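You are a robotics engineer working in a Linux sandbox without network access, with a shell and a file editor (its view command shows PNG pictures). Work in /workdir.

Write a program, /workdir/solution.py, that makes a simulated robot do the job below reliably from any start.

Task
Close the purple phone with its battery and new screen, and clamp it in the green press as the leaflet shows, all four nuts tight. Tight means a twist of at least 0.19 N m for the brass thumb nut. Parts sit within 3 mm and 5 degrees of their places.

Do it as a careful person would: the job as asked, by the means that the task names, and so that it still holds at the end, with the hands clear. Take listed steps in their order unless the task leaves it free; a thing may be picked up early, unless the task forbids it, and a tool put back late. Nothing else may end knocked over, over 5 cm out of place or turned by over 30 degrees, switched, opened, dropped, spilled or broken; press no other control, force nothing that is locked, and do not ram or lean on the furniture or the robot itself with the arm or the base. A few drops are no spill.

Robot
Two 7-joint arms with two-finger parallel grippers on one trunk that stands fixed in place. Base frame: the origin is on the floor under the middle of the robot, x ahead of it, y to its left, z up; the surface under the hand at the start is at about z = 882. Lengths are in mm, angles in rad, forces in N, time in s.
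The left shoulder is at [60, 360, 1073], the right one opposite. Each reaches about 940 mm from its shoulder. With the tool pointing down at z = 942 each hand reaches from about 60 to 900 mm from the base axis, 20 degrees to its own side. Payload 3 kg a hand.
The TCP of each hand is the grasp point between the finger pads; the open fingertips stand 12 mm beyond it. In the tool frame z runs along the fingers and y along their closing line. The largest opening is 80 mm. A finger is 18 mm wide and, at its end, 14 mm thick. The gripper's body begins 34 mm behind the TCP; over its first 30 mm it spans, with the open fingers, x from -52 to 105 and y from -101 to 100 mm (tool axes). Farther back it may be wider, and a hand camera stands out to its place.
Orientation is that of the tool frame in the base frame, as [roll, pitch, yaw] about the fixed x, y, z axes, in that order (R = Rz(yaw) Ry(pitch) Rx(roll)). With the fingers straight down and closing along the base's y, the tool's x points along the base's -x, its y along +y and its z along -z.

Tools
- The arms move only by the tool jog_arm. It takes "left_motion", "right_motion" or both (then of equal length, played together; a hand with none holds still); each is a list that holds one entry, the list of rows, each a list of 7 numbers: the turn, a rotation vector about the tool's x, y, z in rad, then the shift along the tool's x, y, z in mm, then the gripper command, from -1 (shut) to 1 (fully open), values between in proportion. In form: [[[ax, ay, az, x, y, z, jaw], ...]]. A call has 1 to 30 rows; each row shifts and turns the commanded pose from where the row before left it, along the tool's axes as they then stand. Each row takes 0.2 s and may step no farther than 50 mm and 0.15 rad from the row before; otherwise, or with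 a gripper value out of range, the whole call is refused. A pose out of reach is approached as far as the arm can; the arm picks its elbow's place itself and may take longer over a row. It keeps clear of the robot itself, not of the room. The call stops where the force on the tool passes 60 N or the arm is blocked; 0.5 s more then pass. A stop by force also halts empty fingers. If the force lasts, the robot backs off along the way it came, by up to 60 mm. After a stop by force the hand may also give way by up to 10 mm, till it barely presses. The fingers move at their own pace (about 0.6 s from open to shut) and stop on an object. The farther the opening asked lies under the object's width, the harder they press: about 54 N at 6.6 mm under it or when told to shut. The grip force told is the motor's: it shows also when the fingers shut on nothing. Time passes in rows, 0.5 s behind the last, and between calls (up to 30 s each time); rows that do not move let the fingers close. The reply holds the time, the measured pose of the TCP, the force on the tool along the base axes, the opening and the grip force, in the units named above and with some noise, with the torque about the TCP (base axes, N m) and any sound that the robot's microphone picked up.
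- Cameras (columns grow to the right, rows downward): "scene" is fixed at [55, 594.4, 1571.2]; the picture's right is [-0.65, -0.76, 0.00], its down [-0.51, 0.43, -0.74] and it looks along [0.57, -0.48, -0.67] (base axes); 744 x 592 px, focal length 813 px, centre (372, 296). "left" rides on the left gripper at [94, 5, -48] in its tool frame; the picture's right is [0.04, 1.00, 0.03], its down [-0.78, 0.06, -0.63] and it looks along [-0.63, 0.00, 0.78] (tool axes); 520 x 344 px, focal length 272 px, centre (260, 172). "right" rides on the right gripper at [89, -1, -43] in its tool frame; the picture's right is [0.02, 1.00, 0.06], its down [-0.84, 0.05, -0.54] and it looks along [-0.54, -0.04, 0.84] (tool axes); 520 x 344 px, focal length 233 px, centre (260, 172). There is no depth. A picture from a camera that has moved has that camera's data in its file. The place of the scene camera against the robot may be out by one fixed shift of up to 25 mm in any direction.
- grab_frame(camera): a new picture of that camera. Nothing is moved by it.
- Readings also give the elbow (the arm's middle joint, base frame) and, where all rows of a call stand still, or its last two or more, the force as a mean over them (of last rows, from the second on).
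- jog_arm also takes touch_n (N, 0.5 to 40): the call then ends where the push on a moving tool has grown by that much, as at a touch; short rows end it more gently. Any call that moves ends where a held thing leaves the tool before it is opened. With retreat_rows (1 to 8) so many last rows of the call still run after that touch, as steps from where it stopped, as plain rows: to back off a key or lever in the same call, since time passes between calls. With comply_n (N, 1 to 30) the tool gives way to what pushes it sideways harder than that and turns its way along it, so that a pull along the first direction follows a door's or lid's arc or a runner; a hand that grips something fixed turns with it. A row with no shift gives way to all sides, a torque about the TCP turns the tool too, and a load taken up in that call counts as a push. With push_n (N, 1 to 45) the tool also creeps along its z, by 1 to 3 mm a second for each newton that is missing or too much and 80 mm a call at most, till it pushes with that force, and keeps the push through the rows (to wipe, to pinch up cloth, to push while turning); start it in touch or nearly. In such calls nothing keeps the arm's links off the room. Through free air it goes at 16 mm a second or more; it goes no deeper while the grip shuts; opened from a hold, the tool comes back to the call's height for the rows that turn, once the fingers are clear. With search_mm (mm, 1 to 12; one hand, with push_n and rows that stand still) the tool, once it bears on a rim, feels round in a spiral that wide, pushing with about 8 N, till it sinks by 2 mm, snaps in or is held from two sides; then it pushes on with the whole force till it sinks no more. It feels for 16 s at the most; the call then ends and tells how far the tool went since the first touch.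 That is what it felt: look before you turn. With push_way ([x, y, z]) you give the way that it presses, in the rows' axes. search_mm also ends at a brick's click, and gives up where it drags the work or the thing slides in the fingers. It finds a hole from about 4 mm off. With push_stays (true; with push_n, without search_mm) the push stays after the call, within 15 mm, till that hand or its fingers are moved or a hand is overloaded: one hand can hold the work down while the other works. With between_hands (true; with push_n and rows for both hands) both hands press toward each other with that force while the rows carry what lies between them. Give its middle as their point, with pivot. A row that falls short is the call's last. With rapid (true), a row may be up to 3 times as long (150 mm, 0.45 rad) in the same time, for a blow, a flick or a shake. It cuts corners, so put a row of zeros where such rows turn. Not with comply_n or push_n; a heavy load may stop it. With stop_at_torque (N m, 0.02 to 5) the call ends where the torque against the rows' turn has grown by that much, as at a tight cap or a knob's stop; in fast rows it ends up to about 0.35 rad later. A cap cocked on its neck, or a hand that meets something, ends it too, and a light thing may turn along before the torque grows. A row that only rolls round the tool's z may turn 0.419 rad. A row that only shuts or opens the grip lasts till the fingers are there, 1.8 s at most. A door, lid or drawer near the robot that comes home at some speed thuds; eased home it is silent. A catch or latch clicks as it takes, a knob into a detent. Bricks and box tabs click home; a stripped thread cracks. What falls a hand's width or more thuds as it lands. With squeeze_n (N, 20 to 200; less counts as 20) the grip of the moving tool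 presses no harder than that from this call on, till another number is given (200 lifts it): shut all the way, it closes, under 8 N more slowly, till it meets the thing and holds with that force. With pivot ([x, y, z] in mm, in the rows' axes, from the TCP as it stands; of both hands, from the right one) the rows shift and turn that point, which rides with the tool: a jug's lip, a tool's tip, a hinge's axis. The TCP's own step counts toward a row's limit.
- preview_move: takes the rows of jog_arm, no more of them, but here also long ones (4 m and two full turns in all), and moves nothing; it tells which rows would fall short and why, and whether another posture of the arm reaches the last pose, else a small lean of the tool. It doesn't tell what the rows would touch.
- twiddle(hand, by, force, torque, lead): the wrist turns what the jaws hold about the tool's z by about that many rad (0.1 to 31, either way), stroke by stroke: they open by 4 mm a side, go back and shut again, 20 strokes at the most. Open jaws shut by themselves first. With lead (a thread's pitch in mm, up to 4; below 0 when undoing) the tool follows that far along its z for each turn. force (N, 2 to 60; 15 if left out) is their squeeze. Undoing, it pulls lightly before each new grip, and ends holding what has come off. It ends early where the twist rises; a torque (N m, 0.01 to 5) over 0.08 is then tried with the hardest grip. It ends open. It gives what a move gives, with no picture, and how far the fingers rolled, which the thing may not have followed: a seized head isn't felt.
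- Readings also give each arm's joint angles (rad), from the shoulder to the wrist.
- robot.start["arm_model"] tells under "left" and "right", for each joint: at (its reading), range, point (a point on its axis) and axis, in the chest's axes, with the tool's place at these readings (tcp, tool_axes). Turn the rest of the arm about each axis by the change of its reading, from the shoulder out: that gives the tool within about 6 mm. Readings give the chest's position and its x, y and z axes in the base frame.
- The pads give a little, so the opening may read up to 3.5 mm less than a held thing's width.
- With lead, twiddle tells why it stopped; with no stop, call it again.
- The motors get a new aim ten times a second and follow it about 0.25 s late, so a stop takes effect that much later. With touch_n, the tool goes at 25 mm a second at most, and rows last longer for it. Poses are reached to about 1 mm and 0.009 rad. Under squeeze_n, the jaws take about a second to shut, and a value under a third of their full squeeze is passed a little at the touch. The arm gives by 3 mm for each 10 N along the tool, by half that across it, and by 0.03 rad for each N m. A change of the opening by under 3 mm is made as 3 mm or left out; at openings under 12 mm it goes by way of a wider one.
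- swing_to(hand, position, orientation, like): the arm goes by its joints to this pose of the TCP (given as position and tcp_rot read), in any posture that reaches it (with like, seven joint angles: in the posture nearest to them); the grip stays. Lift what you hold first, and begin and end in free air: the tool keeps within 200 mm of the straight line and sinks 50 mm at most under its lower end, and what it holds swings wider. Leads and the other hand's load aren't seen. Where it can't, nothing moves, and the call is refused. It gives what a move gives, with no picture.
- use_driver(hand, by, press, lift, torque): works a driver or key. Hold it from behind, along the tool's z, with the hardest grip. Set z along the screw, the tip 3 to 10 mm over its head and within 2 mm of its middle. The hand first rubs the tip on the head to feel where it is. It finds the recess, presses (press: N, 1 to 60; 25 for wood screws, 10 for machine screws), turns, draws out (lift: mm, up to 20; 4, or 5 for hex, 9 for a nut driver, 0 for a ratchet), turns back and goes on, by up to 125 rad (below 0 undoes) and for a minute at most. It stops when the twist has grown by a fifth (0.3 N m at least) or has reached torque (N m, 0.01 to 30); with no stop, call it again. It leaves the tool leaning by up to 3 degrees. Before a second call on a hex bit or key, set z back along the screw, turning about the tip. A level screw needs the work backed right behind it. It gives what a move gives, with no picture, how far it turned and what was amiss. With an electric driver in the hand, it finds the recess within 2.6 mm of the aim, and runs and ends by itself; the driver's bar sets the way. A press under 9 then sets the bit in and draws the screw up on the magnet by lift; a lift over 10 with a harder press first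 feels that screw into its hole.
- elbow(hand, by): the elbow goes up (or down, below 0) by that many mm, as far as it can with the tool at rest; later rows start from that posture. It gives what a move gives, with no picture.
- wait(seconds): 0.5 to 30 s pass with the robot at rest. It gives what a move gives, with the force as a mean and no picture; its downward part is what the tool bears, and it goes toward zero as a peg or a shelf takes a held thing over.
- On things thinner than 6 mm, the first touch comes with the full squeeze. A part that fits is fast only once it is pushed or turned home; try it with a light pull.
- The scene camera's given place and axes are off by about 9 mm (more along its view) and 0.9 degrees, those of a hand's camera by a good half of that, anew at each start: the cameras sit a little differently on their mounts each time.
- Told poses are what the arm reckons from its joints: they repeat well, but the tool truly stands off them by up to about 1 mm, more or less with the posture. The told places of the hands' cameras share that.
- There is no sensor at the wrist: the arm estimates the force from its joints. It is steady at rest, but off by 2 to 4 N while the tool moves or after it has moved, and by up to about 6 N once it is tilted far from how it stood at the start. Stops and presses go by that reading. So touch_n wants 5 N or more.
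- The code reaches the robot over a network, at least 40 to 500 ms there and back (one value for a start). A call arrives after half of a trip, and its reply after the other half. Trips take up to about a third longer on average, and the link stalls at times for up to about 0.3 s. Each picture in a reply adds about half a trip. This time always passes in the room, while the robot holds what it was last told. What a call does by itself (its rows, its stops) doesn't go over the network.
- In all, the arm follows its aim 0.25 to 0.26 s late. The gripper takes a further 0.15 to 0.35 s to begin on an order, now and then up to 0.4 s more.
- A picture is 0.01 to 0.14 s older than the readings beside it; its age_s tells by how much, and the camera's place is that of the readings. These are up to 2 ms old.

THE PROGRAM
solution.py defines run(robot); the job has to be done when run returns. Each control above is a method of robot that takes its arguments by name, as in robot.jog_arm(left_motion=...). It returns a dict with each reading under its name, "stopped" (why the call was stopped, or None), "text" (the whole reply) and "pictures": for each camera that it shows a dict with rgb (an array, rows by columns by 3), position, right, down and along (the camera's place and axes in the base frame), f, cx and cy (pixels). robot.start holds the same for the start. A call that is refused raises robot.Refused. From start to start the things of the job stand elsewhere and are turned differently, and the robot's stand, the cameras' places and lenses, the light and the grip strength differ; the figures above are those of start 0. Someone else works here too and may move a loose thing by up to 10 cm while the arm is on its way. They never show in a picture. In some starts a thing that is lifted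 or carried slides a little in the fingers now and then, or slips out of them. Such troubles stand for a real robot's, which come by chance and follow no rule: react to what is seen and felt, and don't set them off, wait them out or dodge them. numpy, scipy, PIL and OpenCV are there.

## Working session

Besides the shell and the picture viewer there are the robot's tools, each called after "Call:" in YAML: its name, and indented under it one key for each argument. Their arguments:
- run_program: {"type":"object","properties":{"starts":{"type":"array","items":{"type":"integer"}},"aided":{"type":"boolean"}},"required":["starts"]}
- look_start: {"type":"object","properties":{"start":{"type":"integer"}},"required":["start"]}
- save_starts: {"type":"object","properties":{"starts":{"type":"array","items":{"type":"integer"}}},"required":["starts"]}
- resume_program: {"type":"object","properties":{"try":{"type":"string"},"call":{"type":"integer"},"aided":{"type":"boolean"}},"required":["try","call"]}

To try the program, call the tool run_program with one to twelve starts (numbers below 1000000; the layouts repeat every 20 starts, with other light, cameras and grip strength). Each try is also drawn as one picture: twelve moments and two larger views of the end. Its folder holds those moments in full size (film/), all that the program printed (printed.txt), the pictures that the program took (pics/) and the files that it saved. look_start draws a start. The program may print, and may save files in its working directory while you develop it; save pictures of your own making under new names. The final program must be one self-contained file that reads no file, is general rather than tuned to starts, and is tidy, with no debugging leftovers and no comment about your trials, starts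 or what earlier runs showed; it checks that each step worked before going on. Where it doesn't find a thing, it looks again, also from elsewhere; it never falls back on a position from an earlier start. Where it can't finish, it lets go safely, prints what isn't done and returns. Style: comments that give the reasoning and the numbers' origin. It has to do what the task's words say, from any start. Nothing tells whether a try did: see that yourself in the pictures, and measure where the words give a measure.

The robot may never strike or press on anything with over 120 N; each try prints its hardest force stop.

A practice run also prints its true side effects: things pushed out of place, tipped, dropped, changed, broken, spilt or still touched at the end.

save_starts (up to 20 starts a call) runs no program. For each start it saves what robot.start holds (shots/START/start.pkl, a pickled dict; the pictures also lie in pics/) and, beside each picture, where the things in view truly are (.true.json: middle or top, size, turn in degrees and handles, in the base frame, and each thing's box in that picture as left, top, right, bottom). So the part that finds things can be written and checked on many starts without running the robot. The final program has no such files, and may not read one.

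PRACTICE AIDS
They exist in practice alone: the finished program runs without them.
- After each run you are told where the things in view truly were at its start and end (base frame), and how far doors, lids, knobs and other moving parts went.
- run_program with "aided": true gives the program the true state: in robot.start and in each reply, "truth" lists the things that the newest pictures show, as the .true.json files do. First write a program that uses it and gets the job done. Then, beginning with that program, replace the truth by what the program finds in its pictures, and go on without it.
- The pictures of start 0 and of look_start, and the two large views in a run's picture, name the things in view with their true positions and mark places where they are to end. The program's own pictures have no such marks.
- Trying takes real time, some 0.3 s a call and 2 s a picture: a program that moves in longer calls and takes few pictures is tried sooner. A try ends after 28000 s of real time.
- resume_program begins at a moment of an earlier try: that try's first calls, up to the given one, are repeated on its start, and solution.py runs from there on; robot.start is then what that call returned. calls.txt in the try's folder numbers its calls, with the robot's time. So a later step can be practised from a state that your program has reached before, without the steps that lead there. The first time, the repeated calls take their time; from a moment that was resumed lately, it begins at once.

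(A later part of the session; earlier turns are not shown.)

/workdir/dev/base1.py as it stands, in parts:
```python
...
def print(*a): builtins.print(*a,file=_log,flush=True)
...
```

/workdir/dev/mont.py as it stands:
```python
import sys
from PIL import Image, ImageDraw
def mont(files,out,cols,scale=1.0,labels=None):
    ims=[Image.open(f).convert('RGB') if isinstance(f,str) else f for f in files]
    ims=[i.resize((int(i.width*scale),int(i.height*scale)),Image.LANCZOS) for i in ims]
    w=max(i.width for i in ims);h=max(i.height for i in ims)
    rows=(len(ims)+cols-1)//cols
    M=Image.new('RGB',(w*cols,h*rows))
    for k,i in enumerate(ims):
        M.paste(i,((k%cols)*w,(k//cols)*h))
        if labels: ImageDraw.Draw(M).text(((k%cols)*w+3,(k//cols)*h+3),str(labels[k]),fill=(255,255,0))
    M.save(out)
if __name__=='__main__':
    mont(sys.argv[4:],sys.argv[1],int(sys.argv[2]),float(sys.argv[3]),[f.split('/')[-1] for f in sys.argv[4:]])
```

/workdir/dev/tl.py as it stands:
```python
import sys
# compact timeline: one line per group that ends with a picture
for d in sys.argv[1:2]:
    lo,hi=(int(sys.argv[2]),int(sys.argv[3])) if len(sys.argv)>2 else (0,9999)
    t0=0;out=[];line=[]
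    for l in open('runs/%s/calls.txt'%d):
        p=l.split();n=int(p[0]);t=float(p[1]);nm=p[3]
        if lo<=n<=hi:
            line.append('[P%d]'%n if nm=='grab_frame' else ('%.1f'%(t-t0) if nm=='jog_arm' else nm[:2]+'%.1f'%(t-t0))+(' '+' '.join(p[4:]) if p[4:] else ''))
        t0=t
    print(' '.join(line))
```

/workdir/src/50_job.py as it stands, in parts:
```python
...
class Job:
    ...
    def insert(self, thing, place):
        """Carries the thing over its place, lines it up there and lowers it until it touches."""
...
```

View /workdir/tmp/a.png

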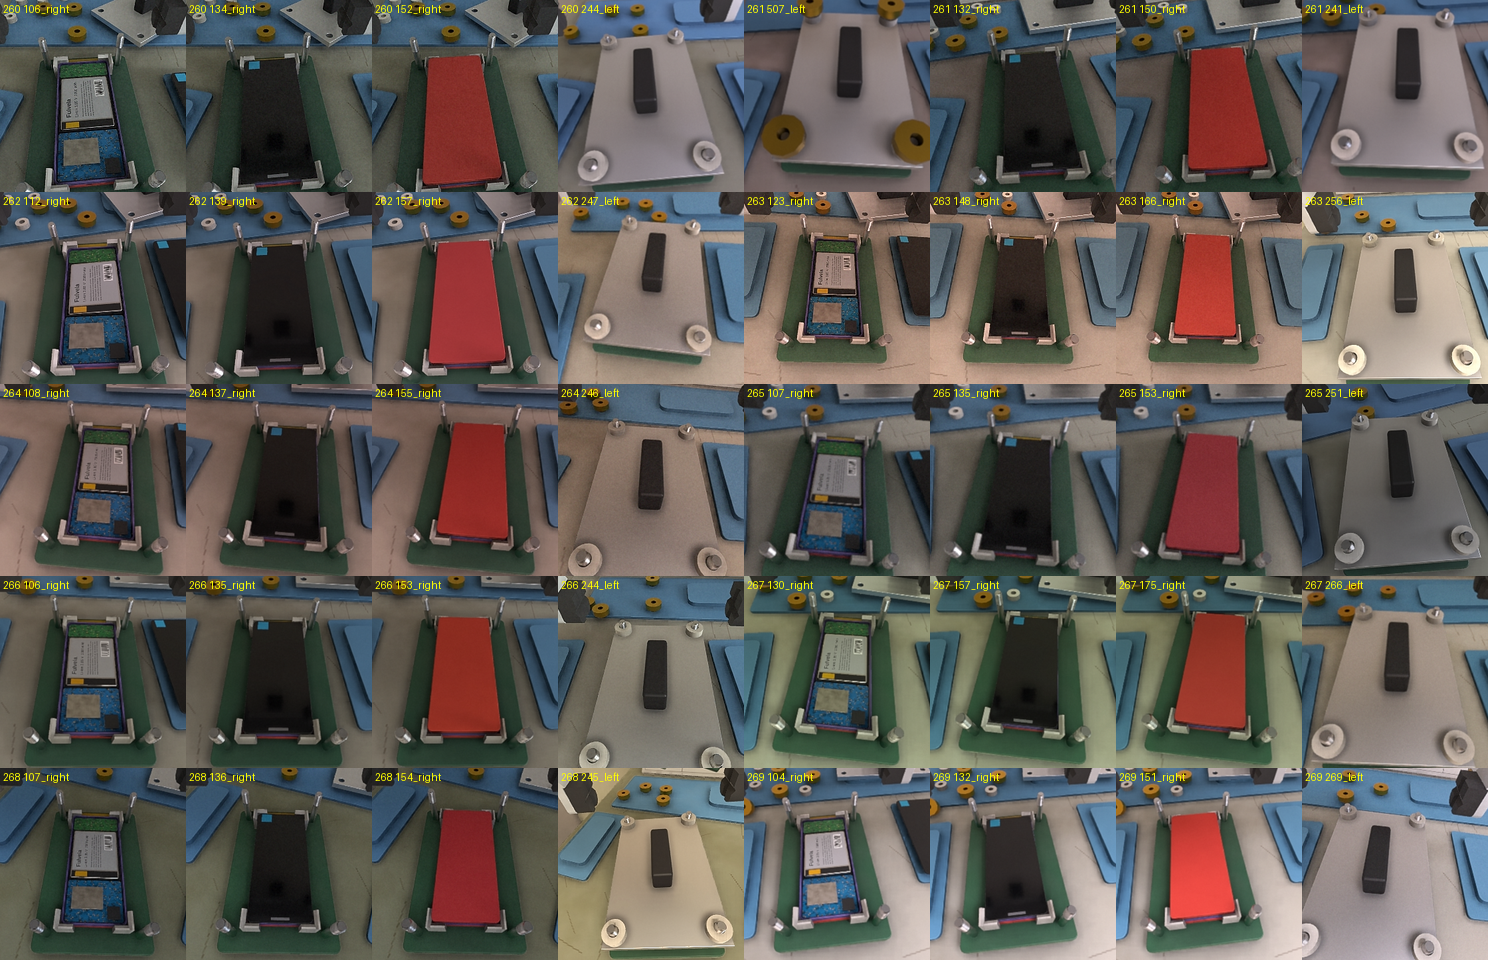

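```bash
cd /workdir && cat > dev/t52.py <<'E'
import sys,glob
# signature: number of moves between pictures
for d in sorted(glob.glob('runs/'+sys.argv[1]+'*')):
    o=[];c=0
    for l in open(d+'/calls.txt'):
        nm=l.split()[3]
        if nm=='grab_frame': o.append(str(c));c=0
        elif nm=='swing_to': o.append('S');c=0
        else: c+=1
    print(d[-3:],' '.join(o[16:]))
E
python dev/t52.py 047
```

```text
260 1 1 1 1 4 1 4 1 1 4 1 4 1 1 5 1 4 5 1 1 1 4 1 4 1 1 4 1 4 S 1 1 4 1 4 1 1 4 1 4 1 1 4 1 4 1 1 4 1 4 1 1 4 1 4 1 1 5 1 7 7 1 1 4 1 7 1 1 4 1 8 1 1 4 1 7 1 1 22 1 22 1 23 1 22 1 15 1 16 1 15 1 15 1 20 1 19 1 15 1 20 1 16 1 31 1 31 1 13 1 8 1 13 1 8 S
261 1 1 1 1 4 1 4 1 1 4 1 4 1 1 4 1 4 5 1 1 1 4 1 4 1 1 4 1 4 1 1 4 1 4 1 1 4 1 4 S 1 1 4 1 4 1 1 4 1 4 1 1 4 1 4 1 1 4 1 8 1 1 4 1 7 1 1 4 1 8 1 1 4 1 7 7 1 1 26 1 22 1 22 1 22 1 8 1 32 1 8 1 18 S
262 1 1 1 1 4 1 4 S 1 1 1 4 1 4 S 1 1 4 1 4 5 1 1 1 4 1 4 1 1 4 1 4 S 1 1 4 1 4 1 1 4 1 4 1 1 4 1 4 1 1 4 1 4 1 1 4 1 4 1 1 5 1 7 1 1 4 1 7 1 1 4 1 7 1 1 4 1 7 1 1 22 1 22 1 22 1 22 1 20 1 15 1 15 1 15 1 15 1 15 1 20 1 15 1 16 1 17 1 20 1 27 1 8 1 8 1 13 7 S
263 1 1 1 1 4 1 4 1 1 7 1 1 1 1 1 4 1 4 1 1 4 1 4 5 1 1 1 4 4 1 1 4 1 4 1 1 4 1 4 S 1 1 4 1 4 1 1 4 1 4 1 1 4 1 4 1 1 4 1 4 1 1 4 1 7 1 1 4 1 7 1 1 4 1 7 1 1 4 1 7 1 1 22 1 22 1 22 1 22 1 15 1 20 1 15 1 19 1 13 1 12 1 13 1 13 S
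264 1 1 1 1 4 1 4 1 1 1 4 1 4 1 1 4 1 4 5 1 1 1 4 1 4 1 1 4 1 4 1 1 4 1 4 S 1 1 4 1 4 1 1 4 1 4 1 1 4 1 4 1 1 4 1 4 1 1 4 1 8 1 1 4 1 7 1 1 4 1 8 1 1 2 1 1 4 1 7 1 1 22 1 22 1 26 1 22 1 15 1 15 1 15 1 15 1 23 1 8 1 23 1 17 S
265 1 1 1 1 4 1 4 1 1 1 4 1 4 1 1 4 1 4 5 1 1 1 4 1 4 1 1 4 1 4 1 1 4 1 4 1 1 4 1 4 S 1 1 4 1 4 1 1 2 1 1 4 1 4 1 1 4 1 4 S 1 1 5 1 7 1 1 5 1 7 S 1 1 4 1 8 1 1 4 1 7 1 S 2 22 1 22 1 26 2 22 2 15 1 26 1 16 1 26 1 8 1 8 1 8 1 8 S
266 1 1 1 1 4 1 4 1 1 4 1 4 1 1 4 1 4 5 1 1 1 4 1 4 1 1 4 1 4 1 1 4 1 4 1 1 4 1 4 1 1 4 1 4 S 1 1 4 1 4 1 1 4 1 4 1 1 4 1 8 1 1 4 1 8 1 1 4 1 8 1 1 4 1 7 1 1 26 1 26 1 26 1 22 1 16 1 32 1 26 1 16 1 8 1 8 1 8 S
267 1 1 1 1 4 1 4 1 1 1 6 1 1 1 1 1 4 1 4 1 1 4 1 4 5 1 1 1 4 1 4 1 1 4 1 4 1 1 4 1 4 1 1 4 1 4 1 1 4 1 4 S 1 1 4 1 4 1 1 4 1 4 1 1 4 1 7 1 1 4 1 7 1 1 4 1 8 1 1 4 1 7 1 1 22 1 22 1 23 1 22 1 8 1 17 1 18 1 32 1 7 1 8 1 7 S
268 1 1 1 1 4 1 4 1 1 4 1 4 1 1 4 1 4 5 1 1 1 4 1 4 1 1 4 1 4 1 1 4 1 4 1 1 4 1 4 S 1 1 4 1 4 1 1 4 1 4 1 1 4 1 4 1 1 4 1 8 1 1 4 1 8 1 1 4 1 8 1 1 4 1 7 1 1 26 1 22 1 23 1 22 1 13 1 13 1 18 1 13 S
269 1 1 1 1 4 1 4 1 1 4 1 4 1 1 4 1 4 5 1 1 1 4 1 4 1 1 4 1 4 1 1 4 1 4 1 1 4 1 4 S 1 1 2 1 1 4 1 4 1 1 4 1 4 1 1 4 1 4 1 1 1 1 9 1 1 4 1 7 1 1 4 1 7 1 1 4 1 7 1 1 4 1 7 1 1 22 1 22 1 22 1 22 1 15 1 19 1 15 1 16 1 13 1 17 1 13 1 8 S
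```

```bash
cd /workdir && cat > dev/t53.py <<'E'
import sys,glob;sys.path.insert(0,'dev')
from mont import mont
from PIL import Image
ims=[];lab=[]
for a in sys.argv[2:]:
    s,lo,hi=a.split(':');d='runs/%s_start%s'%(sys.argv[1],s)
    F=sorted((f for f in glob.glob(d+'/pics/*.png') if '/000_' not in f),key=lambda f:int(f.split('/')[-1].split('_')[0]))
    for i in range(int(lo),int(hi)):
        ims.append(Image.open(F[i]).rotate(180));lab.append('%s #%d %s'%(s,i,F[i].split('/')[-1][:-4]))
mont(ims,'tmp/a.png',6,0.47,lab)
E
grep -c grab_frame runs/047_start263/calls.txt; rm -f tmp/a.png; python dev/t53.py 047 263:20:32 267:20:32 261:31:37
```

```text
118
```

View /workdir/tmp/a.png

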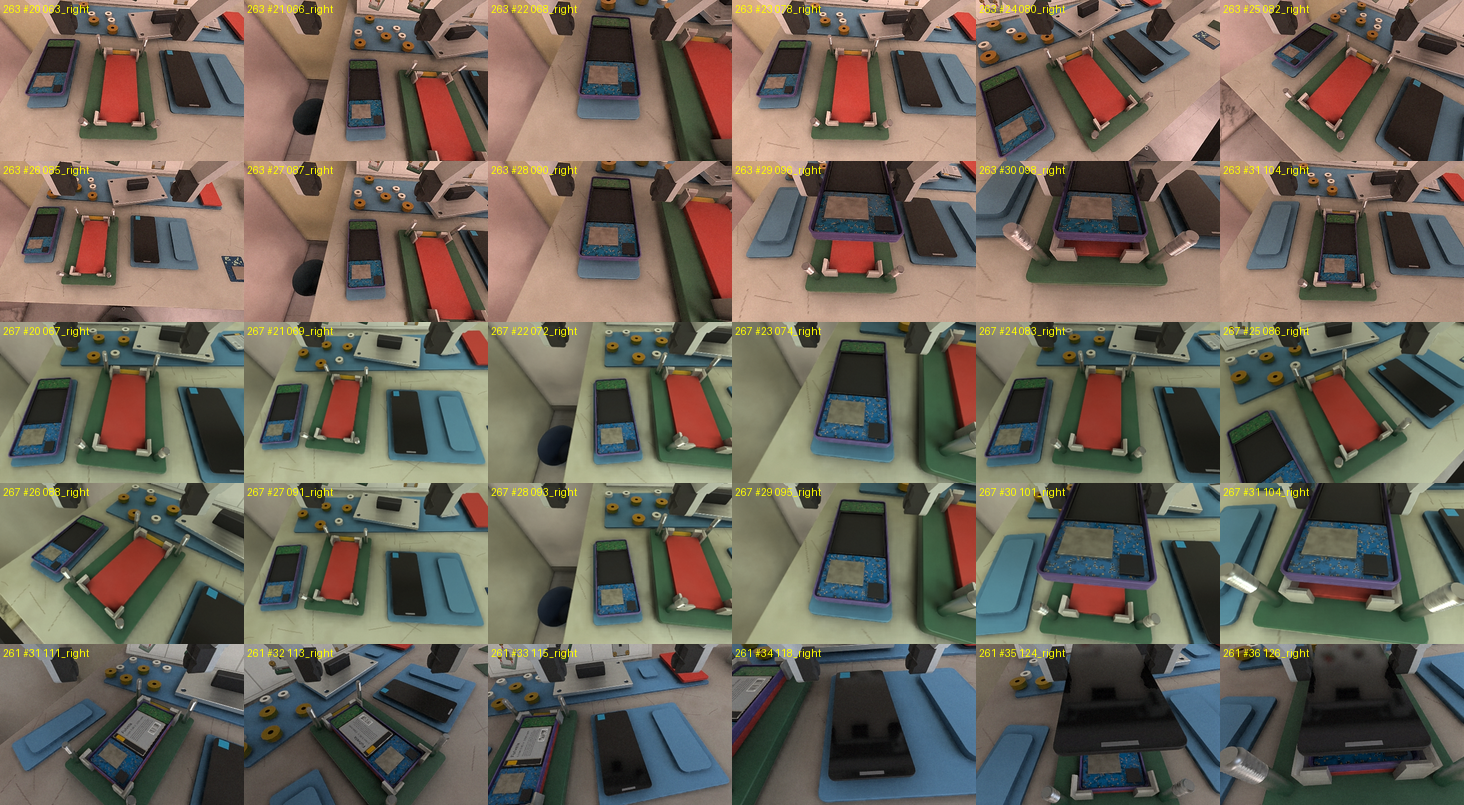

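```bash
cd /workdir && python - <<'E'
import glob
for s,pat in (('263',[4,4]),('269',[2]),('269',[9]),('264',[2]),('265',[2]),('260',[7,7]),('261',[7,7]),('262',[13,7])):
    o=[];c=0
    for l in open(f'runs/047_start{s}/calls.txt'):
        nm=l.split()[3]
        if nm=='grab_frame': o.append(c);c=0
        elif nm=='swing_to': c=0
        else: c+=1
    print(s,pat,[i for i in range(16,len(o)) if o[i:i+len(pat)]==pat])
E
```

```text
263 [4, 4] [41]
269 [2] [55]
269 [9] [75]
264 [2] [86]
265 [2] [61, 93, 99, 101]
260 [7, 7] [72]
261 [7, 7] [87]
262 [13, 7] [127]
```

```bash
cd /workdir && rm -f tmp/a.png; python dev/t53.py 047 263:40:43 269:53:59 269:70:76 264:84:89 265:59:64 260:71:74 261:86:89 262:125:129; python dev/tl.py 047_start263 120 136;python dev/tl.py 047_start269 222 248
```

```text
1.3 1.3 1.2 1.0 [P124] 2.9 [P126] 1.5 [P128] 2.3 1.7 1.2 6.3 [P133] 1.5 [P135] 1.9
2.5 1.2 1.3 6.6 1.1 3.3 1.1 1.2 2.1 [P231] 2.2 [P233] 1.6 [P235] 2.5 1.2 1.2 5.1 [P240] 1.3 [P242] 1.9 4.2 1.1 0.8 1.7 1.0
```

View /workdir/tmp/a.png

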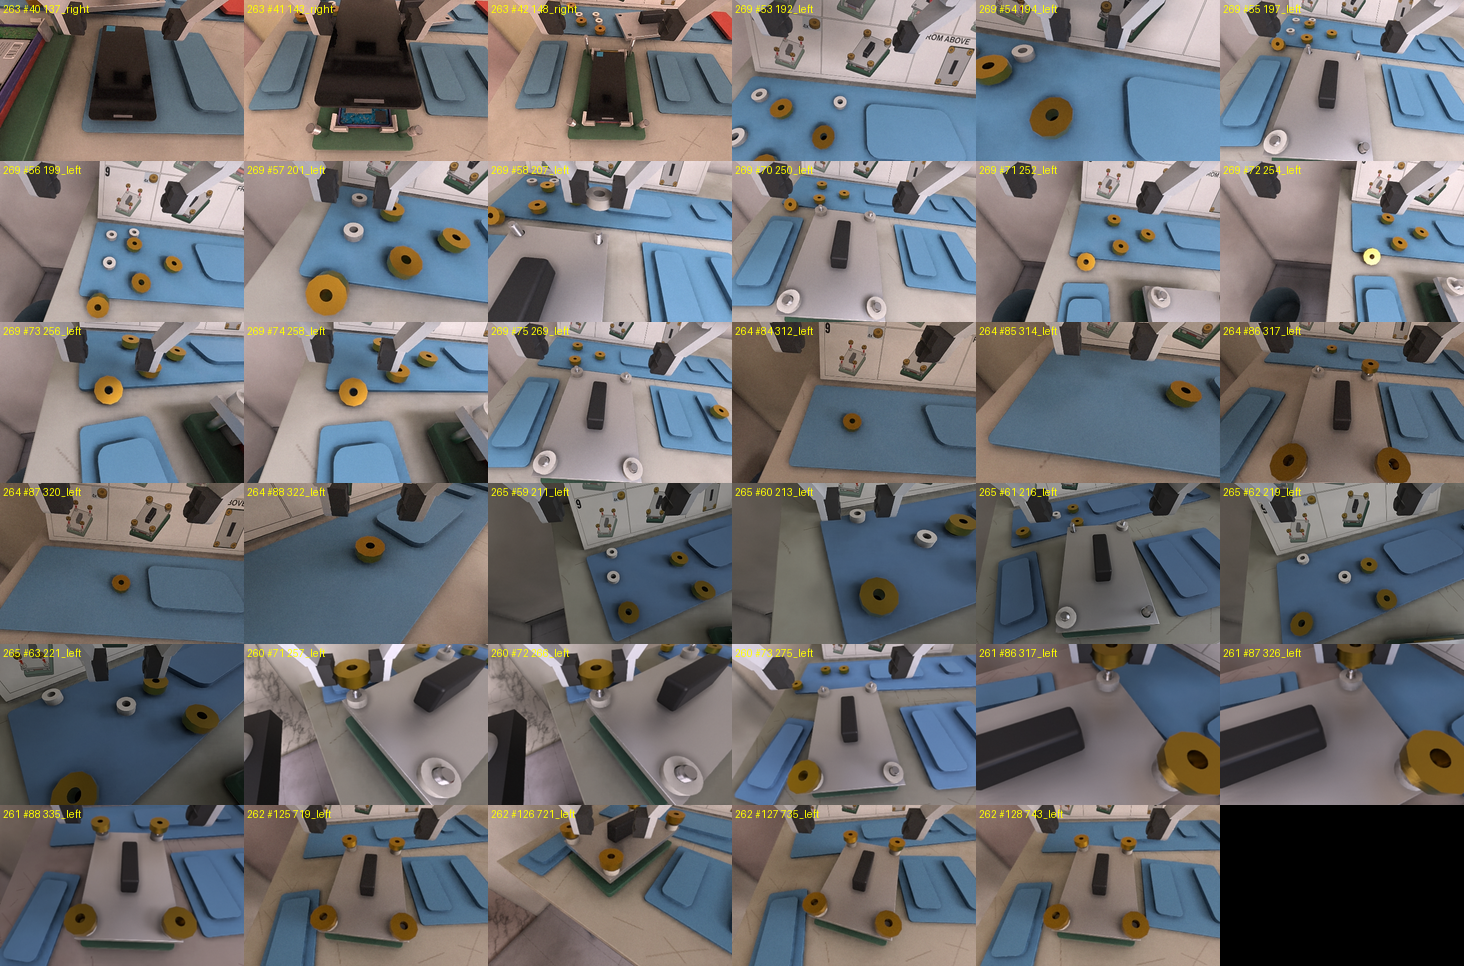

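Call:
run_program:
  starts: [270,271,272,273,274,275,276,277,278,279]

```text
start 270: the program ran to its end; ended at 1236 s after 680 calls; force stops 0; side effects: none; picture: runs/048_start270/film.png
truly, at the start (base frame, mm): green screen press middle [371.0, 126.0, 905.0], turned 1.0 degrees; red press pad middle [402.0, -100.0, 891.0], turned 3.0 degrees; open purple phone middle [408.0, 250.0, 893.0], turned 6.0 degrees; pouch battery middle [585.0, -117.0, 891.0], turned -3.0 degrees; replacement screen middle [397.0, -8.0, 889.0], turned 3.0 degrees; red press pad middle [592.0, -202.0, 891.0], turned 3.0 degrees; pressure plate middle [554.0, -9.0, 905.0], turned 6.0 degrees; nylon spacer middle [623.0, 270.0, 885.0], turned 131.0 degrees; nylon spacer middle [518.0, 147.0, 885.0], turned -130.0 degrees; nylon spacer middle [612.0, 172.0, 885.0], turned -9.0 degrees; nylon spacer middle [515.0, 213.0, 885.0], turned 11.0 degrees; brass thumb nut middle [559.0, 203.0, 888.0], turned 59.0 degrees; brass thumb nut middle [567.0, 257.0, 888.0], turned 45.0 degrees; brass thumb nut middle [528.0, 78.0, 888.0], turned -61.0 degrees; brass thumb nut middle [619.0, 115.0, 888.0], turned -8.0 degrees; phone mat middle [408.0, 250.0, 883.0], turned -84.0 degrees
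truly, at the end (base frame, mm): green screen press middle [371.0, 127.0, 905.0], turned -3.0 degrees; pressure plate middle [371.0, 127.0, 928.0], turned -3.0 degrees; nylon spacer middle [443.0, 165.0, 923.0], turned 129.0 degrees; nylon spacer middle [438.0, 82.0, 923.0], turned 9.0 degrees; brass thumb nut middle [439.0, 82.0, 934.0], turned -147.0 degrees; brass thumb nut middle [299.0, 89.0, 933.0], turned 107.0 degrees; brass thumb nut middle [304.0, 173.0, 933.0], turned -19.0 degrees; brass thumb nut middle [443.0, 165.0, 934.0], turned 114.0 degrees; bath lid middle [553.0, -434.0, 991.0], turned to -0.0 degrees (shut 0.0, open 105.0); bath run key middle [461.0, -500.0, 928.0], slid to -0.0 (shut 0.0, open 2.0); ultrasonic cleaning bath middle [528.0, -435.0, 931.0], turned -87.0 degrees; corroded circuit board middle [368.0, -284.0, 878.0], turned 100.0 degrees; corroded circuit board middle [363.0, -191.0, 878.0], turned 90.0 degrees; phone mat middle [408.0, 250.0, 883.0], turned -84.0 degrees
truly, parts that move: bath lid turns from 0 (shut) to 105 (open) degrees: -0 at the start, -0 to -0 on the way, -0 at the end; bath run key slides from 0 (shut) to 2 (open) mm: -0 at the start, -0 to -0 on the way, -0 at the end
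The phone is closed and clamped, all four nuts are tight.

start 271: the program ran to its end; ended at 766 s after 488 calls; force stops 0; side effects: none; picture: runs/048_start271/film.png
truly, at the start (base frame, mm): green screen press middle [434.0, 77.0, 909.0], turned 4.0 degrees; red press pad middle [449.0, -146.0, 897.0], turned -6.0 degrees; open purple phone middle [468.0, 187.0, 898.0], turned 1.0 degrees; pouch battery middle [625.0, -187.0, 894.0], turned -4.0 degrees; replacement screen middle [459.0, -57.0, 895.0], turned -6.0 degrees; red press pad middle [609.0, -272.0, 895.0], turned -8.0 degrees; pressure plate middle [635.0, -24.0, 908.0], turned -96.0 degrees; nylon spacer middle [707.0, 201.0, 890.0], turned -46.0 degrees; nylon spacer middle [682.0, 142.0, 890.0], turned -148.0 degrees; nylon spacer middle [715.0, 83.0, 890.0], turned 36.0 degrees; nylon spacer middle [593.0, 79.0, 890.0], turned -86.0 degrees; brass thumb nut middle [569.0, -166.0, 892.0], turned 4.0 degrees; brass thumb nut middle [645.0, 103.0, 892.0], turned 95.0 degrees; brass thumb nut middle [613.0, 186.0, 892.0], turned 71.0 degrees; brass thumb nut middle [608.0, 145.0, 892.0], turned 35.0 degrees; bath lid middle [557.0, -497.0, 996.0], turned to -0.0 degrees (shut 0.0, open 105.0)
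truly, at the end (base frame, mm): green screen press middle [432.0, 80.0, 909.0], turned 5.0 degrees; red press pad middle [432.0, 79.0, 897.0], turned 5.0 degrees; pressure plate middle [432.0, 80.0, 931.0], turned -175.0 degrees; nylon spacer middle [495.0, 126.0, 927.0], turned -33.0 degrees; nylon spacer middle [502.0, 46.0, 927.0], turned -143.0 degrees; nylon spacer middle [368.0, 34.0, 926.0], turned 51.0 degrees; nylon spacer middle [360.0, 114.0, 926.0], turned -81.0 degrees; brass thumb nut middle [368.0, 33.0, 937.0], turned -69.0 degrees; brass thumb nut middle [503.0, 46.0, 937.0], turned 107.0 degrees; brass thumb nut middle [496.0, 126.0, 937.0], turned -162.0 degrees; brass thumb nut middle [360.0, 114.0, 936.0], turned -147.0 degrees; bath lid middle [557.0, -497.0, 996.0], turned to -0.0 degrees (shut 0.0, open 105.0); bath run key middle [455.0, -550.0, 933.0], slid to -0.0 (shut 0.0, open 2.0); corroded circuit board middle [395.0, -294.0, 882.0], turned 100.0 degrees; ultrasonic cleaning bath middle [531.0, -495.0, 936.0], turned -95.0 degrees; corroded circuit board middle [378.0, -238.0, 882.0], turned 98.0 degrees
truly, parts that move: bath lid turns from 0 (shut) to 105 (open) degrees: -0 at the start, -0 to -0 on the way, -0 at the end; bath run key slides from 0 (shut) to 2 (open) mm: -0 at the start, -0 to -0 on the way, -0 at the end
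The phone is closed and clamped, all four nuts are tight.

start 272: the program ran to its end; ended at 1310 s after 656 calls; force stops 0; side effects: none; picture: runs/048_start272/film.png
truly, at the start (base frame, mm): green screen press middle [421.0, 155.0, 899.0], turned -10.0 degrees; red press pad middle [407.0, -63.0, 885.0], turned -5.0 degrees; open purple phone middle [442.0, 298.0, 887.0], turned 1.0 degrees; pouch battery middle [587.0, -91.0, 885.0], turned -178.0 degrees; replacement screen middle [414.0, 25.0, 884.0], turned -5.0 degrees; red press pad middle [572.0, -181.0, 886.0], turned -6.0 degrees; pressure plate middle [602.0, 70.0, 899.0], turned -43.0 degrees; nylon spacer middle [662.0, 283.0, 880.0], turned 87.0 degrees; nylon spacer middle [666.0, 246.0, 880.0], turned 96.0 degrees; nylon spacer middle [591.0, 195.0, 880.0], turned -55.0 degrees; nylon spacer middle [606.0, 280.0, 880.0], turned 109.0 degrees; brass thumb nut middle [559.0, 251.0, 883.0], turned -82.0 degrees; brass thumb nut middle [556.0, 182.0, 883.0], turned -165.0 degrees; brass thumb nut middle [561.0, 310.0, 883.0], turned 133.0 degrees; brass thumb nut middle [647.0, 161.0, 883.0], turned -76.0 degrees; bath lid middle [524.0, -407.0, 985.0], turned to -0.0 degrees (shut 0.0, open 105.0)
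truly, at the end (base frame, mm): green screen press middle [421.0, 155.0, 899.0], turned -10.0 degrees; pressure plate middle [420.0, 155.0, 921.0], turned -10.0 degrees; nylon spacer middle [495.0, 183.0, 917.0], turned 87.0 degrees; nylon spacer middle [346.0, 126.0, 917.0], turned 114.0 degrees; nylon spacer middle [360.0, 206.0, 916.0], turned -45.0 degrees; nylon spacer middle [481.0, 103.0, 917.0], turned 109.0 degrees; brass thumb nut middle [481.0, 103.0, 927.0], turned -51.0 degrees; brass thumb nut middle [360.0, 207.0, 927.0], turned -43.0 degrees; brass thumb nut middle [346.0, 126.0, 927.0], turned -40.0 degrees; brass thumb nut middle [495.0, 184.0, 927.0], turned 158.0 degrees; bath lid middle [524.0, -407.0, 985.0], turned to -0.0 degrees (shut 0.0, open 105.0); bath run key middle [423.0, -461.0, 923.0], slid to -0.0 (shut 0.0, open 2.0); ultrasonic cleaning bath middle [498.0, -405.0, 926.0], turned -95.0 degrees; corroded circuit board middle [335.0, -236.0, 872.0], turned 108.0 degrees; phone mat middle [442.0, 298.0, 877.0], turned -89.0 degrees; corroded circuit board middle [356.0, -161.0, 872.0], turned 60.0 degrees
truly, parts that move: bath lid turns from 0 (shut) to 105 (open) degrees: -0 at the start, -0 to -0 on the way, -0 at the end; bath run key slides from 0 (shut) to 2 (open) mm: -0 at the start, -0 to -0 on the way, -0 at the end
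The phone is closed and clamped, all four nuts are tight.

start 273: the program ran to its end; ended at 793 s after 483 calls; force stops 0; side effects: none; picture: runs/048_start273/film.png
truly, at the start (base frame, mm): green screen press middle [400.0, 66.0, 903.0], turned -1.0 degrees; red press pad middle [401.0, -138.0, 890.0], turned 4.0 degrees; open purple phone middle [364.0, 190.0, 891.0], turned 4.0 degrees; pouch battery middle [583.0, -158.0, 888.0], turned -176.0 degrees; replacement screen middle [396.0, -52.0, 888.0], turned 4.0 degrees; red press pad middle [587.0, -246.0, 889.0], turned 1.0 degrees; pressure plate middle [577.0, -21.0, 903.0], turned -118.0 degrees; nylon spacer middle [634.0, 229.0, 883.0], turned -85.0 degrees; nylon spacer middle [506.0, -151.0, 878.0], turned -113.0 degrees; nylon spacer middle [609.0, 129.0, 883.0], turned -47.0 degrees; nylon spacer middle [567.0, 223.0, 883.0], turned 121.0 degrees; brass thumb nut middle [579.0, 172.0, 886.0], turned -99.0 degrees; brass thumb nut middle [582.0, 100.0, 886.0], turned -25.0 degrees; brass thumb nut middle [533.0, 204.0, 886.0], turned 2.0 degrees; brass thumb nut middle [517.0, 120.0, 886.0], turned 170.0 degrees; bath lid middle [541.0, -469.0, 989.0], turned to -0.0 degrees (shut 0.0, open 105.0)
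truly, at the end (base frame, mm): green screen press middle [397.0, 64.0, 903.0], turned -4.0 degrees; pressure plate middle [397.0, 63.0, 926.0], turned 176.0 degrees; nylon spacer middle [469.0, 100.0, 921.0], turned -89.0 degrees; nylon spacer middle [463.0, 17.0, 922.0], turned -117.0 degrees; nylon spacer middle [329.0, 110.0, 921.0], turned -51.0 degrees; nylon spacer middle [324.0, 27.0, 921.0], turned 117.0 degrees; brass thumb nut middle [469.0, 101.0, 932.0], turned 1.0 degrees; brass thumb nut middle [464.0, 18.0, 932.0], turned 81.0 degrees; brass thumb nut middle [325.0, 26.0, 932.0], turned -112.0 degrees; brass thumb nut middle [330.0, 110.0, 931.0], turned -9.0 degrees; bath lid middle [541.0, -469.0, 989.0], turned to -0.0 degrees (shut 0.0, open 105.0); bath run key middle [446.0, -533.0, 926.0], slid to -0.0 (shut 0.0, open 2.0); corroded circuit board middle [342.0, -335.0, 876.0], turned 38.0 degrees; ultrasonic cleaning bath middle [515.0, -470.0, 930.0], turned -89.0 degrees; corroded circuit board middle [359.0, -230.0, 876.0], turned -92.0 degrees; phone mat middle [364.0, 190.0, 881.0], turned -86.0 degrees
truly, parts that move: bath lid turns from 0 (shut) to 105 (open) degrees: -0 at the start, -0 to -0 on the way, -0 at the end; bath run key slides from 0 (shut) to 2 (open) mm: -0 at the start, -0 to -0 on the way, -0 at the end
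The phone is closed and clamped, all four nuts are tight.

start 274: the program ran to its end; ended at 1158 s after 590 calls; force stops 0; side effects: none; picture: runs/048_start274/film.png
truly, at the start (base frame, mm): green screen press middle [423.0, 185.0, 901.0], turned 11.0 degrees; red press pad middle [456.0, -27.0, 889.0], turned 20.0 degrees; open purple phone middle [404.0, 290.0, 890.0], turned 9.0 degrees; pouch battery middle [681.0, -21.0, 888.0], turned -147.0 degrees; replacement screen middle [425.0, 59.0, 887.0], turned 20.0 degrees; red press pad middle [707.0, -105.0, 889.0], turned 15.0 degrees; pressure plate middle [639.0, 129.0, 902.0], turned -91.0 degrees; nylon spacer middle [648.0, 346.0, 883.0], turned -71.0 degrees; nylon spacer middle [663.0, 308.0, 883.0], turned -66.0 degrees; nylon spacer middle [643.0, 283.0, 883.0], turned 129.0 degrees; nylon spacer middle [619.0, 244.0, 883.0], turned 7.0 degrees; brass thumb nut middle [602.0, 310.0, 885.0], turned -66.0 degrees; brass thumb nut middle [559.0, 237.0, 885.0], turned 58.0 degrees; brass thumb nut middle [520.0, 334.0, 885.0], turned -112.0 degrees; brass thumb nut middle [568.0, 277.0, 885.0], turned 146.0 degrees; press parts mat middle [649.0, 115.0, 880.0], turned -75.0 degrees
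truly, at the end (base frame, mm): green screen press middle [419.0, 188.0, 901.0], turned 11.0 degrees; pressure plate middle [419.0, 188.0, 923.0], turned 11.0 degrees; nylon spacer middle [478.0, 240.0, 919.0], turned -72.0 degrees; nylon spacer middle [493.0, 162.0, 919.0], turned 126.0 degrees; nylon spacer middle [345.0, 215.0, 919.0], turned 8.0 degrees; brass thumb nut middle [478.0, 240.0, 929.0], turned -72.0 degrees; brass thumb nut middle [346.0, 215.0, 929.0], turned 74.0 degrees; brass thumb nut middle [361.0, 136.0, 929.0], turned 165.0 degrees; brass thumb nut middle [493.0, 162.0, 929.0], turned 147.0 degrees; corroded circuit board middle [510.0, -251.0, 875.0], turned 164.0 degrees; bath run key middle [639.0, -418.0, 925.0], slid to -0.0 (shut 0.0, open 2.0); bath lid middle [716.0, -333.0, 988.0], turned to -0.0 degrees (shut 0.0, open 105.0); corroded circuit board middle [455.0, -152.0, 875.0], turned 87.0 degrees; phone mat middle [404.0, 290.0, 880.0], turned -81.0 degrees; ultrasonic cleaning bath middle [691.0, -340.0, 929.0], turned -75.0 degrees
truly, parts that move: bath lid turns from 0 (shut) to 105 (open) degrees: -0 at the start, -0 to -0 on the way, -0 at the end; bath run key slides from 0 (shut) to 2 (open) mm: -0 at the start, -0 to -0 on the way, -0 at the end
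The phone is closed and clamped, all four nuts are tight.

start 275: the program ran to its end; ended at 1142 s after 556 calls; force stops 0; side effects: none; picture: runs/048_start275/film.png
truly, at the start (base frame, mm): green screen press middle [430.0, -12.0, 901.0], turned -19.0 degrees; red press pad middle [374.0, -211.0, 888.0], turned -2.0 degrees; open purple phone middle [470.0, 119.0, 889.0], turned -2.0 degrees; pouch battery middle [559.0, -273.0, 887.0], turned -11.0 degrees; replacement screen middle [377.0, -123.0, 886.0], turned -2.0 degrees; red press pad middle [544.0, -354.0, 888.0], turned -11.0 degrees; pressure plate middle [585.0, -140.0, 901.0], turned -101.0 degrees; nylon spacer middle [656.0, 72.0, 882.0], turned 165.0 degrees; nylon spacer middle [676.0, 10.0, 882.0], turned -130.0 degrees; nylon spacer middle [549.0, 11.0, 882.0], turned -105.0 degrees; nylon spacer middle [579.0, -31.0, 882.0], turned 172.0 degrees; brass thumb nut middle [617.0, 28.0, 885.0], turned 79.0 degrees; brass thumb nut middle [621.0, -14.0, 885.0], turned -108.0 degrees; brass thumb nut middle [585.0, 92.0, 885.0], turned 54.0 degrees; brass thumb nut middle [566.0, 37.0, 885.0], turned -38.0 degrees; phone mat middle [470.0, 119.0, 879.0], turned -92.0 degrees
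truly, at the end (base frame, mm): green screen press middle [430.0, -12.0, 901.0], turned -19.0 degrees; red press pad middle [430.0, -13.0, 889.0], turned -19.0 degrees; open purple phone middle [430.0, -13.0, 896.0], turned -19.0 degrees; pouch battery middle [440.0, -16.0, 896.0], turned -19.0 degrees; replacement screen middle [430.0, -12.0, 900.0], turned -19.0 degrees; red press pad middle [430.0, -13.0, 904.0], turned -19.0 degrees; pressure plate middle [429.0, -12.0, 923.0], turned 160.0 degrees; nylon spacer middle [506.0, 3.0, 918.0], turned -139.0 degrees; nylon spacer middle [379.0, 47.0, 918.0], turned -174.0 degrees; nylon spacer middle [479.0, -72.0, 918.0], turned -59.0 degrees; brass thumb nut middle [506.0, 3.0, 928.0], turned -53.0 degrees; brass thumb nut middle [480.0, -72.0, 928.0], turned 149.0 degrees; brass thumb nut middle [354.0, -28.0, 928.0], turned -104.0 degrees; brass thumb nut middle [380.0, 47.0, 928.0], turned 157.0 degrees; bath lid middle [450.0, -579.0, 988.0], turned to -0.0 degrees (shut 0.0, open 105.0); corroded circuit board middle [306.0, -374.0, 875.0], turned 124.0 degrees
truly, parts that move: bath lid turns from 0 (shut) to 105 (open) degrees: -0 at the start, -0 to -0 on the way, -0 at the end
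The phone is closed and clamped, all four nuts are tight.

start 276: the program ran to its end; ended at 1081 s after 566 calls; force stops 0; side effects: none; picture: runs/048_start276/film.png
truly, at the start (base frame, mm): green screen press middle [340.0, 151.0, 914.0], turned 14.0 degrees; red press pad middle [404.0, -81.0, 900.0], turned 15.0 degrees; open purple phone middle [332.0, 269.0, 900.0], turned 8.0 degrees; pouch battery middle [588.0, -44.0, 898.0], turned 14.0 degrees; replacement screen middle [381.0, 6.0, 898.0], turned 15.0 degrees; red press pad middle [608.0, -125.0, 899.0], turned 14.0 degrees; pressure plate middle [554.0, 88.0, 913.0], turned -76.0 degrees; nylon spacer middle [540.0, 308.0, 893.0], turned 51.0 degrees; nylon spacer middle [563.0, 274.0, 893.0], turned 16.0 degrees; nylon spacer middle [467.0, 212.0, 893.0], turned 23.0 degrees; nylon spacer middle [475.0, 311.0, 893.0], turned -83.0 degrees; brass thumb nut middle [512.0, 254.0, 896.0], turned 104.0 degrees; brass thumb nut middle [524.0, 205.0, 896.0], turned 104.0 degrees; brass thumb nut middle [555.0, 237.0, 896.0], turned -156.0 degrees; brass thumb nut middle [456.0, 257.0, 896.0], turned 168.0 degrees; bath lid middle [619.0, -367.0, 999.0], turned to -0.0 degrees (shut 0.0, open 105.0)
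truly, at the end (base frame, mm): green screen press middle [339.0, 152.0, 914.0], turned 13.0 degrees; pressure plate middle [339.0, 152.0, 937.0], turned -167.0 degrees; nylon spacer middle [398.0, 210.0, 932.0], turned 50.0 degrees; nylon spacer middle [279.0, 93.0, 932.0], turned -1.0 degrees; nylon spacer middle [259.0, 176.0, 932.0], turned 23.0 degrees; nylon spacer middle [418.0, 126.0, 932.0], turned -78.0 degrees; brass thumb nut middle [280.0, 93.0, 943.0], turned -136.0 degrees; brass thumb nut middle [419.0, 127.0, 943.0], turned -45.0 degrees; brass thumb nut middle [399.0, 210.0, 943.0], turned 149.0 degrees; brass thumb nut middle [260.0, 177.0, 943.0], turned 14.0 degrees; bath lid middle [619.0, -367.0, 999.0], turned to -0.0 degrees (shut 0.0, open 105.0); bath run key middle [541.0, -451.0, 936.0], slid to -0.0 (shut 0.0, open 2.0); corroded circuit board middle [388.0, -303.0, 885.0], turned 160.0 degrees; ultrasonic cleaning bath middle [594.0, -374.0, 939.0], turned -76.0 degrees; corroded circuit board middle [401.0, -193.0, 885.0], turned 167.0 degrees; phone mat middle [332.0, 269.0, 890.0], turned -82.0 degrees
truly, parts that move: bath lid turns from 0 (shut) to 105 (open) degrees: -0 at the start, -0 to -0 on the way, -0 at the end; bath run key slides from 0 (shut) to 2 (open) mm: -0 at the start, -0 to -0 on the way, -0 at the end
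The phone is closed and clamped, all four nuts are tight.

start 277: the program ran to its end; ended at 755 s after 441 calls; force stops 0; side effects: none; picture: runs/048_start277/film.png
truly, at the start (base frame, mm): green screen press middle [401.0, 19.0, 909.0], turned -13.0 degrees; red press pad middle [363.0, -204.0, 893.0], turned -16.0 degrees; open purple phone middle [437.0, 140.0, 895.0], turned -20.0 degrees; pouch battery middle [521.0, -247.0, 893.0], turned -29.0 degrees; replacement screen middle [389.0, -114.0, 892.0], turned -16.0 degrees; red press pad middle [503.0, -324.0, 894.0], turned -15.0 degrees; pressure plate middle [557.0, -116.0, 908.0], turned -161.0 degrees; nylon spacer middle [524.0, -1.0, 888.0], turned -21.0 degrees; nylon spacer middle [672.0, 93.0, 888.0], turned -160.0 degrees; nylon spacer middle [644.0, -21.0, 888.0], turned 55.0 degrees; nylon spacer middle [625.0, 92.0, 888.0], turned -66.0 degrees; brass thumb nut middle [618.0, 50.0, 891.0], turned -27.0 degrees; brass thumb nut middle [580.0, 4.0, 891.0], turned -179.0 degrees; brass thumb nut middle [563.0, 109.0, 891.0], turned 108.0 degrees; brass thumb nut middle [555.0, 50.0, 891.0], turned -161.0 degrees; press parts mat middle [558.0, -115.0, 885.0], turned -105.0 degrees
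truly, at the end (base frame, mm): green screen press middle [401.0, 19.0, 909.0], turned -13.0 degrees; pressure plate middle [400.0, 18.0, 932.0], turned 166.0 degrees; nylon spacer middle [480.0, 44.0, 927.0], turned -164.0 degrees; nylon spacer middle [461.0, -39.0, 927.0], turned 52.0 degrees; nylon spacer middle [321.0, -6.0, 927.0], turned -69.0 degrees; brass thumb nut middle [480.0, 44.0, 938.0], turned -74.0 degrees; brass thumb nut middle [460.0, -39.0, 938.0], turned 113.0 degrees; brass thumb nut middle [321.0, -6.0, 938.0], turned -43.0 degrees; brass thumb nut middle [341.0, 77.0, 938.0], turned 93.0 degrees; bath lid middle [417.0, -562.0, 994.0], turned to -0.0 degrees (shut 0.0, open 105.0); ultrasonic cleaning bath middle [392.0, -556.0, 934.0], turned -103.0 degrees; corroded circuit board middle [295.0, -303.0, 881.0], turned 74.0 degrees; corroded circuit board middle [258.0, -402.0, 881.0], turned 78.0 degrees; bath run key middle [309.0, -600.0, 931.0], slid to -0.0 (shut 0.0, open 2.0); screen mat middle [376.0, -158.0, 885.0], turned -106.0 degrees; phone mat middle [437.0, 140.0, 885.0], turned -110.0 degrees
truly, parts that move: bath lid turns from 0 (shut) to 105 (open) degrees: -0 at the start, -0 to -0 on the way, -0 at the end; bath run key slides from 0 (shut) to 2 (open) mm: -0 at the start, -0 to -0 on the way, -0 at the end
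The phone is closed and clamped, all four nuts are tight.

start 278: the program ran to its end; ended at 1749 s after 815 calls; force stops 0; side effects: none; picture: runs/048_start278/film.png
truly, at the start (base frame, mm): green screen press middle [360.0, 277.0, 912.0], turned 13.0 degrees; red press pad middle [378.0, 69.0, 898.0], turned 13.0 degrees; open purple phone middle [336.0, 386.0, 900.0], turned 16.0 degrees; pouch battery middle [592.0, 65.0, 897.0], turned 160.0 degrees; replacement screen middle [358.0, 155.0, 897.0], turned 13.0 degrees; red press pad middle [614.0, -25.0, 898.0], turned 12.0 degrees; pressure plate middle [534.0, 228.0, 911.0], turned -69.0 degrees; nylon spacer middle [548.0, 435.0, 893.0], turned 93.0 degrees; nylon spacer middle [589.0, 393.0, 893.0], turned -109.0 degrees; nylon spacer middle [455.0, 391.0, 893.0], turned 93.0 degrees; nylon spacer middle [505.0, 444.0, 893.0], turned 9.0 degrees; brass thumb nut middle [526.0, 359.0, 896.0], turned -159.0 degrees; brass thumb nut middle [598.0, 334.0, 896.0], turned 73.0 degrees; brass thumb nut middle [478.0, 421.0, 896.0], turned 152.0 degrees; brass thumb nut middle [473.0, 321.0, 896.0], turned 157.0 degrees; screen mat middle [368.0, 113.0, 890.0], turned -77.0 degrees
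truly, at the end (base frame, mm): green screen press middle [363.0, 275.0, 912.0], turned 14.0 degrees; pressure plate middle [362.0, 274.0, 934.0], turned 14.0 degrees; nylon spacer middle [308.0, 220.0, 929.0], turned 93.0 degrees; nylon spacer middle [418.0, 330.0, 929.0], turned -106.0 degrees; nylon spacer middle [287.0, 296.0, 929.0], turned 97.0 degrees; nylon spacer middle [437.0, 252.0, 929.0], turned 14.0 degrees; brass thumb nut middle [437.0, 252.0, 940.0], turned 42.0 degrees; brass thumb nut middle [418.0, 330.0, 939.0], turned -106.0 degrees; brass thumb nut middle [308.0, 219.0, 939.0], turned 85.0 degrees; brass thumb nut middle [288.0, 297.0, 939.0], turned 83.0 degrees; bath run key middle [546.0, -325.0, 936.0], slid to -0.0 (shut 0.0, open 2.0); bath lid middle [626.0, -243.0, 999.0], turned to -0.0 degrees (shut 0.0, open 105.0); ultrasonic cleaning bath middle [601.0, -249.0, 940.0], turned -77.0 degrees; corroded circuit board middle [384.0, -150.0, 886.0], turned 96.0 degrees; steel drying tray middle [514.0, -575.0, 892.0], turned 103.0 degrees; phone mat middle [336.0, 386.0, 890.0], turned -74.0 degrees
truly, parts that move: bath lid turns from 0 (shut) to 105 (open) degrees: -0 at the start, -0 to -0 on the way, -0 at the end; bath run key slides from 0 (shut) to 2 (open) mm: -0 at the start, -0 to -0 on the way, -0 at the end
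The phone is closed and clamped, all four nuts are tight.

start 279: the program ran to its end; ended at 1058 s after 559 calls; force stops 0; side effects: none; picture: runs/048_start279/film.png
truly, at the start (base frame, mm): green screen press middle [425.0, 247.0, 907.0], turned 3.0 degrees; red press pad middle [459.0, 11.0, 891.0], turned 13.0 degrees; open purple phone middle [356.0, 353.0, 893.0], turned 7.0 degrees; pouch battery middle [669.0, 47.0, 890.0], turned 15.0 degrees; replacement screen middle [440.0, 98.0, 890.0], turned 13.0 degrees; red press pad middle [690.0, -32.0, 891.0], turned 15.0 degrees; pressure plate middle [635.0, 177.0, 905.0], turned -75.0 degrees; nylon spacer middle [623.0, 411.0, 886.0], turned -96.0 degrees; nylon spacer middle [525.0, 414.0, 881.0], turned -14.0 degrees; nylon spacer middle [642.0, 363.0, 886.0], turned -174.0 degrees; nylon spacer middle [570.0, 392.0, 886.0], turned 160.0 degrees; brass thumb nut middle [592.0, 341.0, 889.0], turned 105.0 degrees; brass thumb nut middle [604.0, 294.0, 889.0], turned 105.0 degrees; brass thumb nut middle [538.0, 293.0, 889.0], turned 163.0 degrees; brass thumb nut middle [663.0, 309.0, 889.0], turned -12.0 degrees; corroded circuit board middle [465.0, -98.0, 879.0], turned 94.0 degrees
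truly, at the end (base frame, mm): green screen press middle [425.0, 247.0, 907.0], turned 3.0 degrees; pressure plate middle [424.0, 246.0, 930.0], turned 2.0 degrees; nylon spacer middle [493.0, 291.0, 925.0], turned -115.0 degrees; nylon spacer middle [351.0, 285.0, 925.0], turned 48.0 degrees; nylon spacer middle [355.0, 201.0, 925.0], turned 178.0 degrees; nylon spacer middle [497.0, 207.0, 925.0], turned 161.0 degrees; brass thumb nut middle [356.0, 201.0, 935.0], turned 115.0 degrees; brass thumb nut middle [497.0, 208.0, 936.0], turned 61.0 degrees; brass thumb nut middle [352.0, 285.0, 935.0], turned 135.0 degrees; brass thumb nut middle [493.0, 292.0, 936.0], turned 27.0 degrees; bath run key middle [626.0, -353.0, 929.0], slid to -0.0 (shut 0.0, open 2.0); corroded circuit board middle [455.0, -190.0, 879.0], turned 124.0 degrees; phone mat middle [356.0, 353.0, 883.0], turned -83.0 degrees; bath lid middle [704.0, -269.0, 992.0], turned to -0.0 degrees (shut 0.0, open 105.0); ultrasonic cleaning bath middle [678.0, -276.0, 932.0], turned -76.0 degrees; corroded circuit board middle [465.0, -98.0, 879.0], turned 94.0 degrees
truly, parts that move: bath lid turns from 0 (shut) to 105 (open) degrees: -0 at the start, -0 to -0 on the way, -0 at the end; bath run key slides from 0 (shut) to 2 (open) mm: -0 at the start, -0 to -0 on the way, -0 at the end
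The phone is closed and clamped, all four nuts are tight.
```

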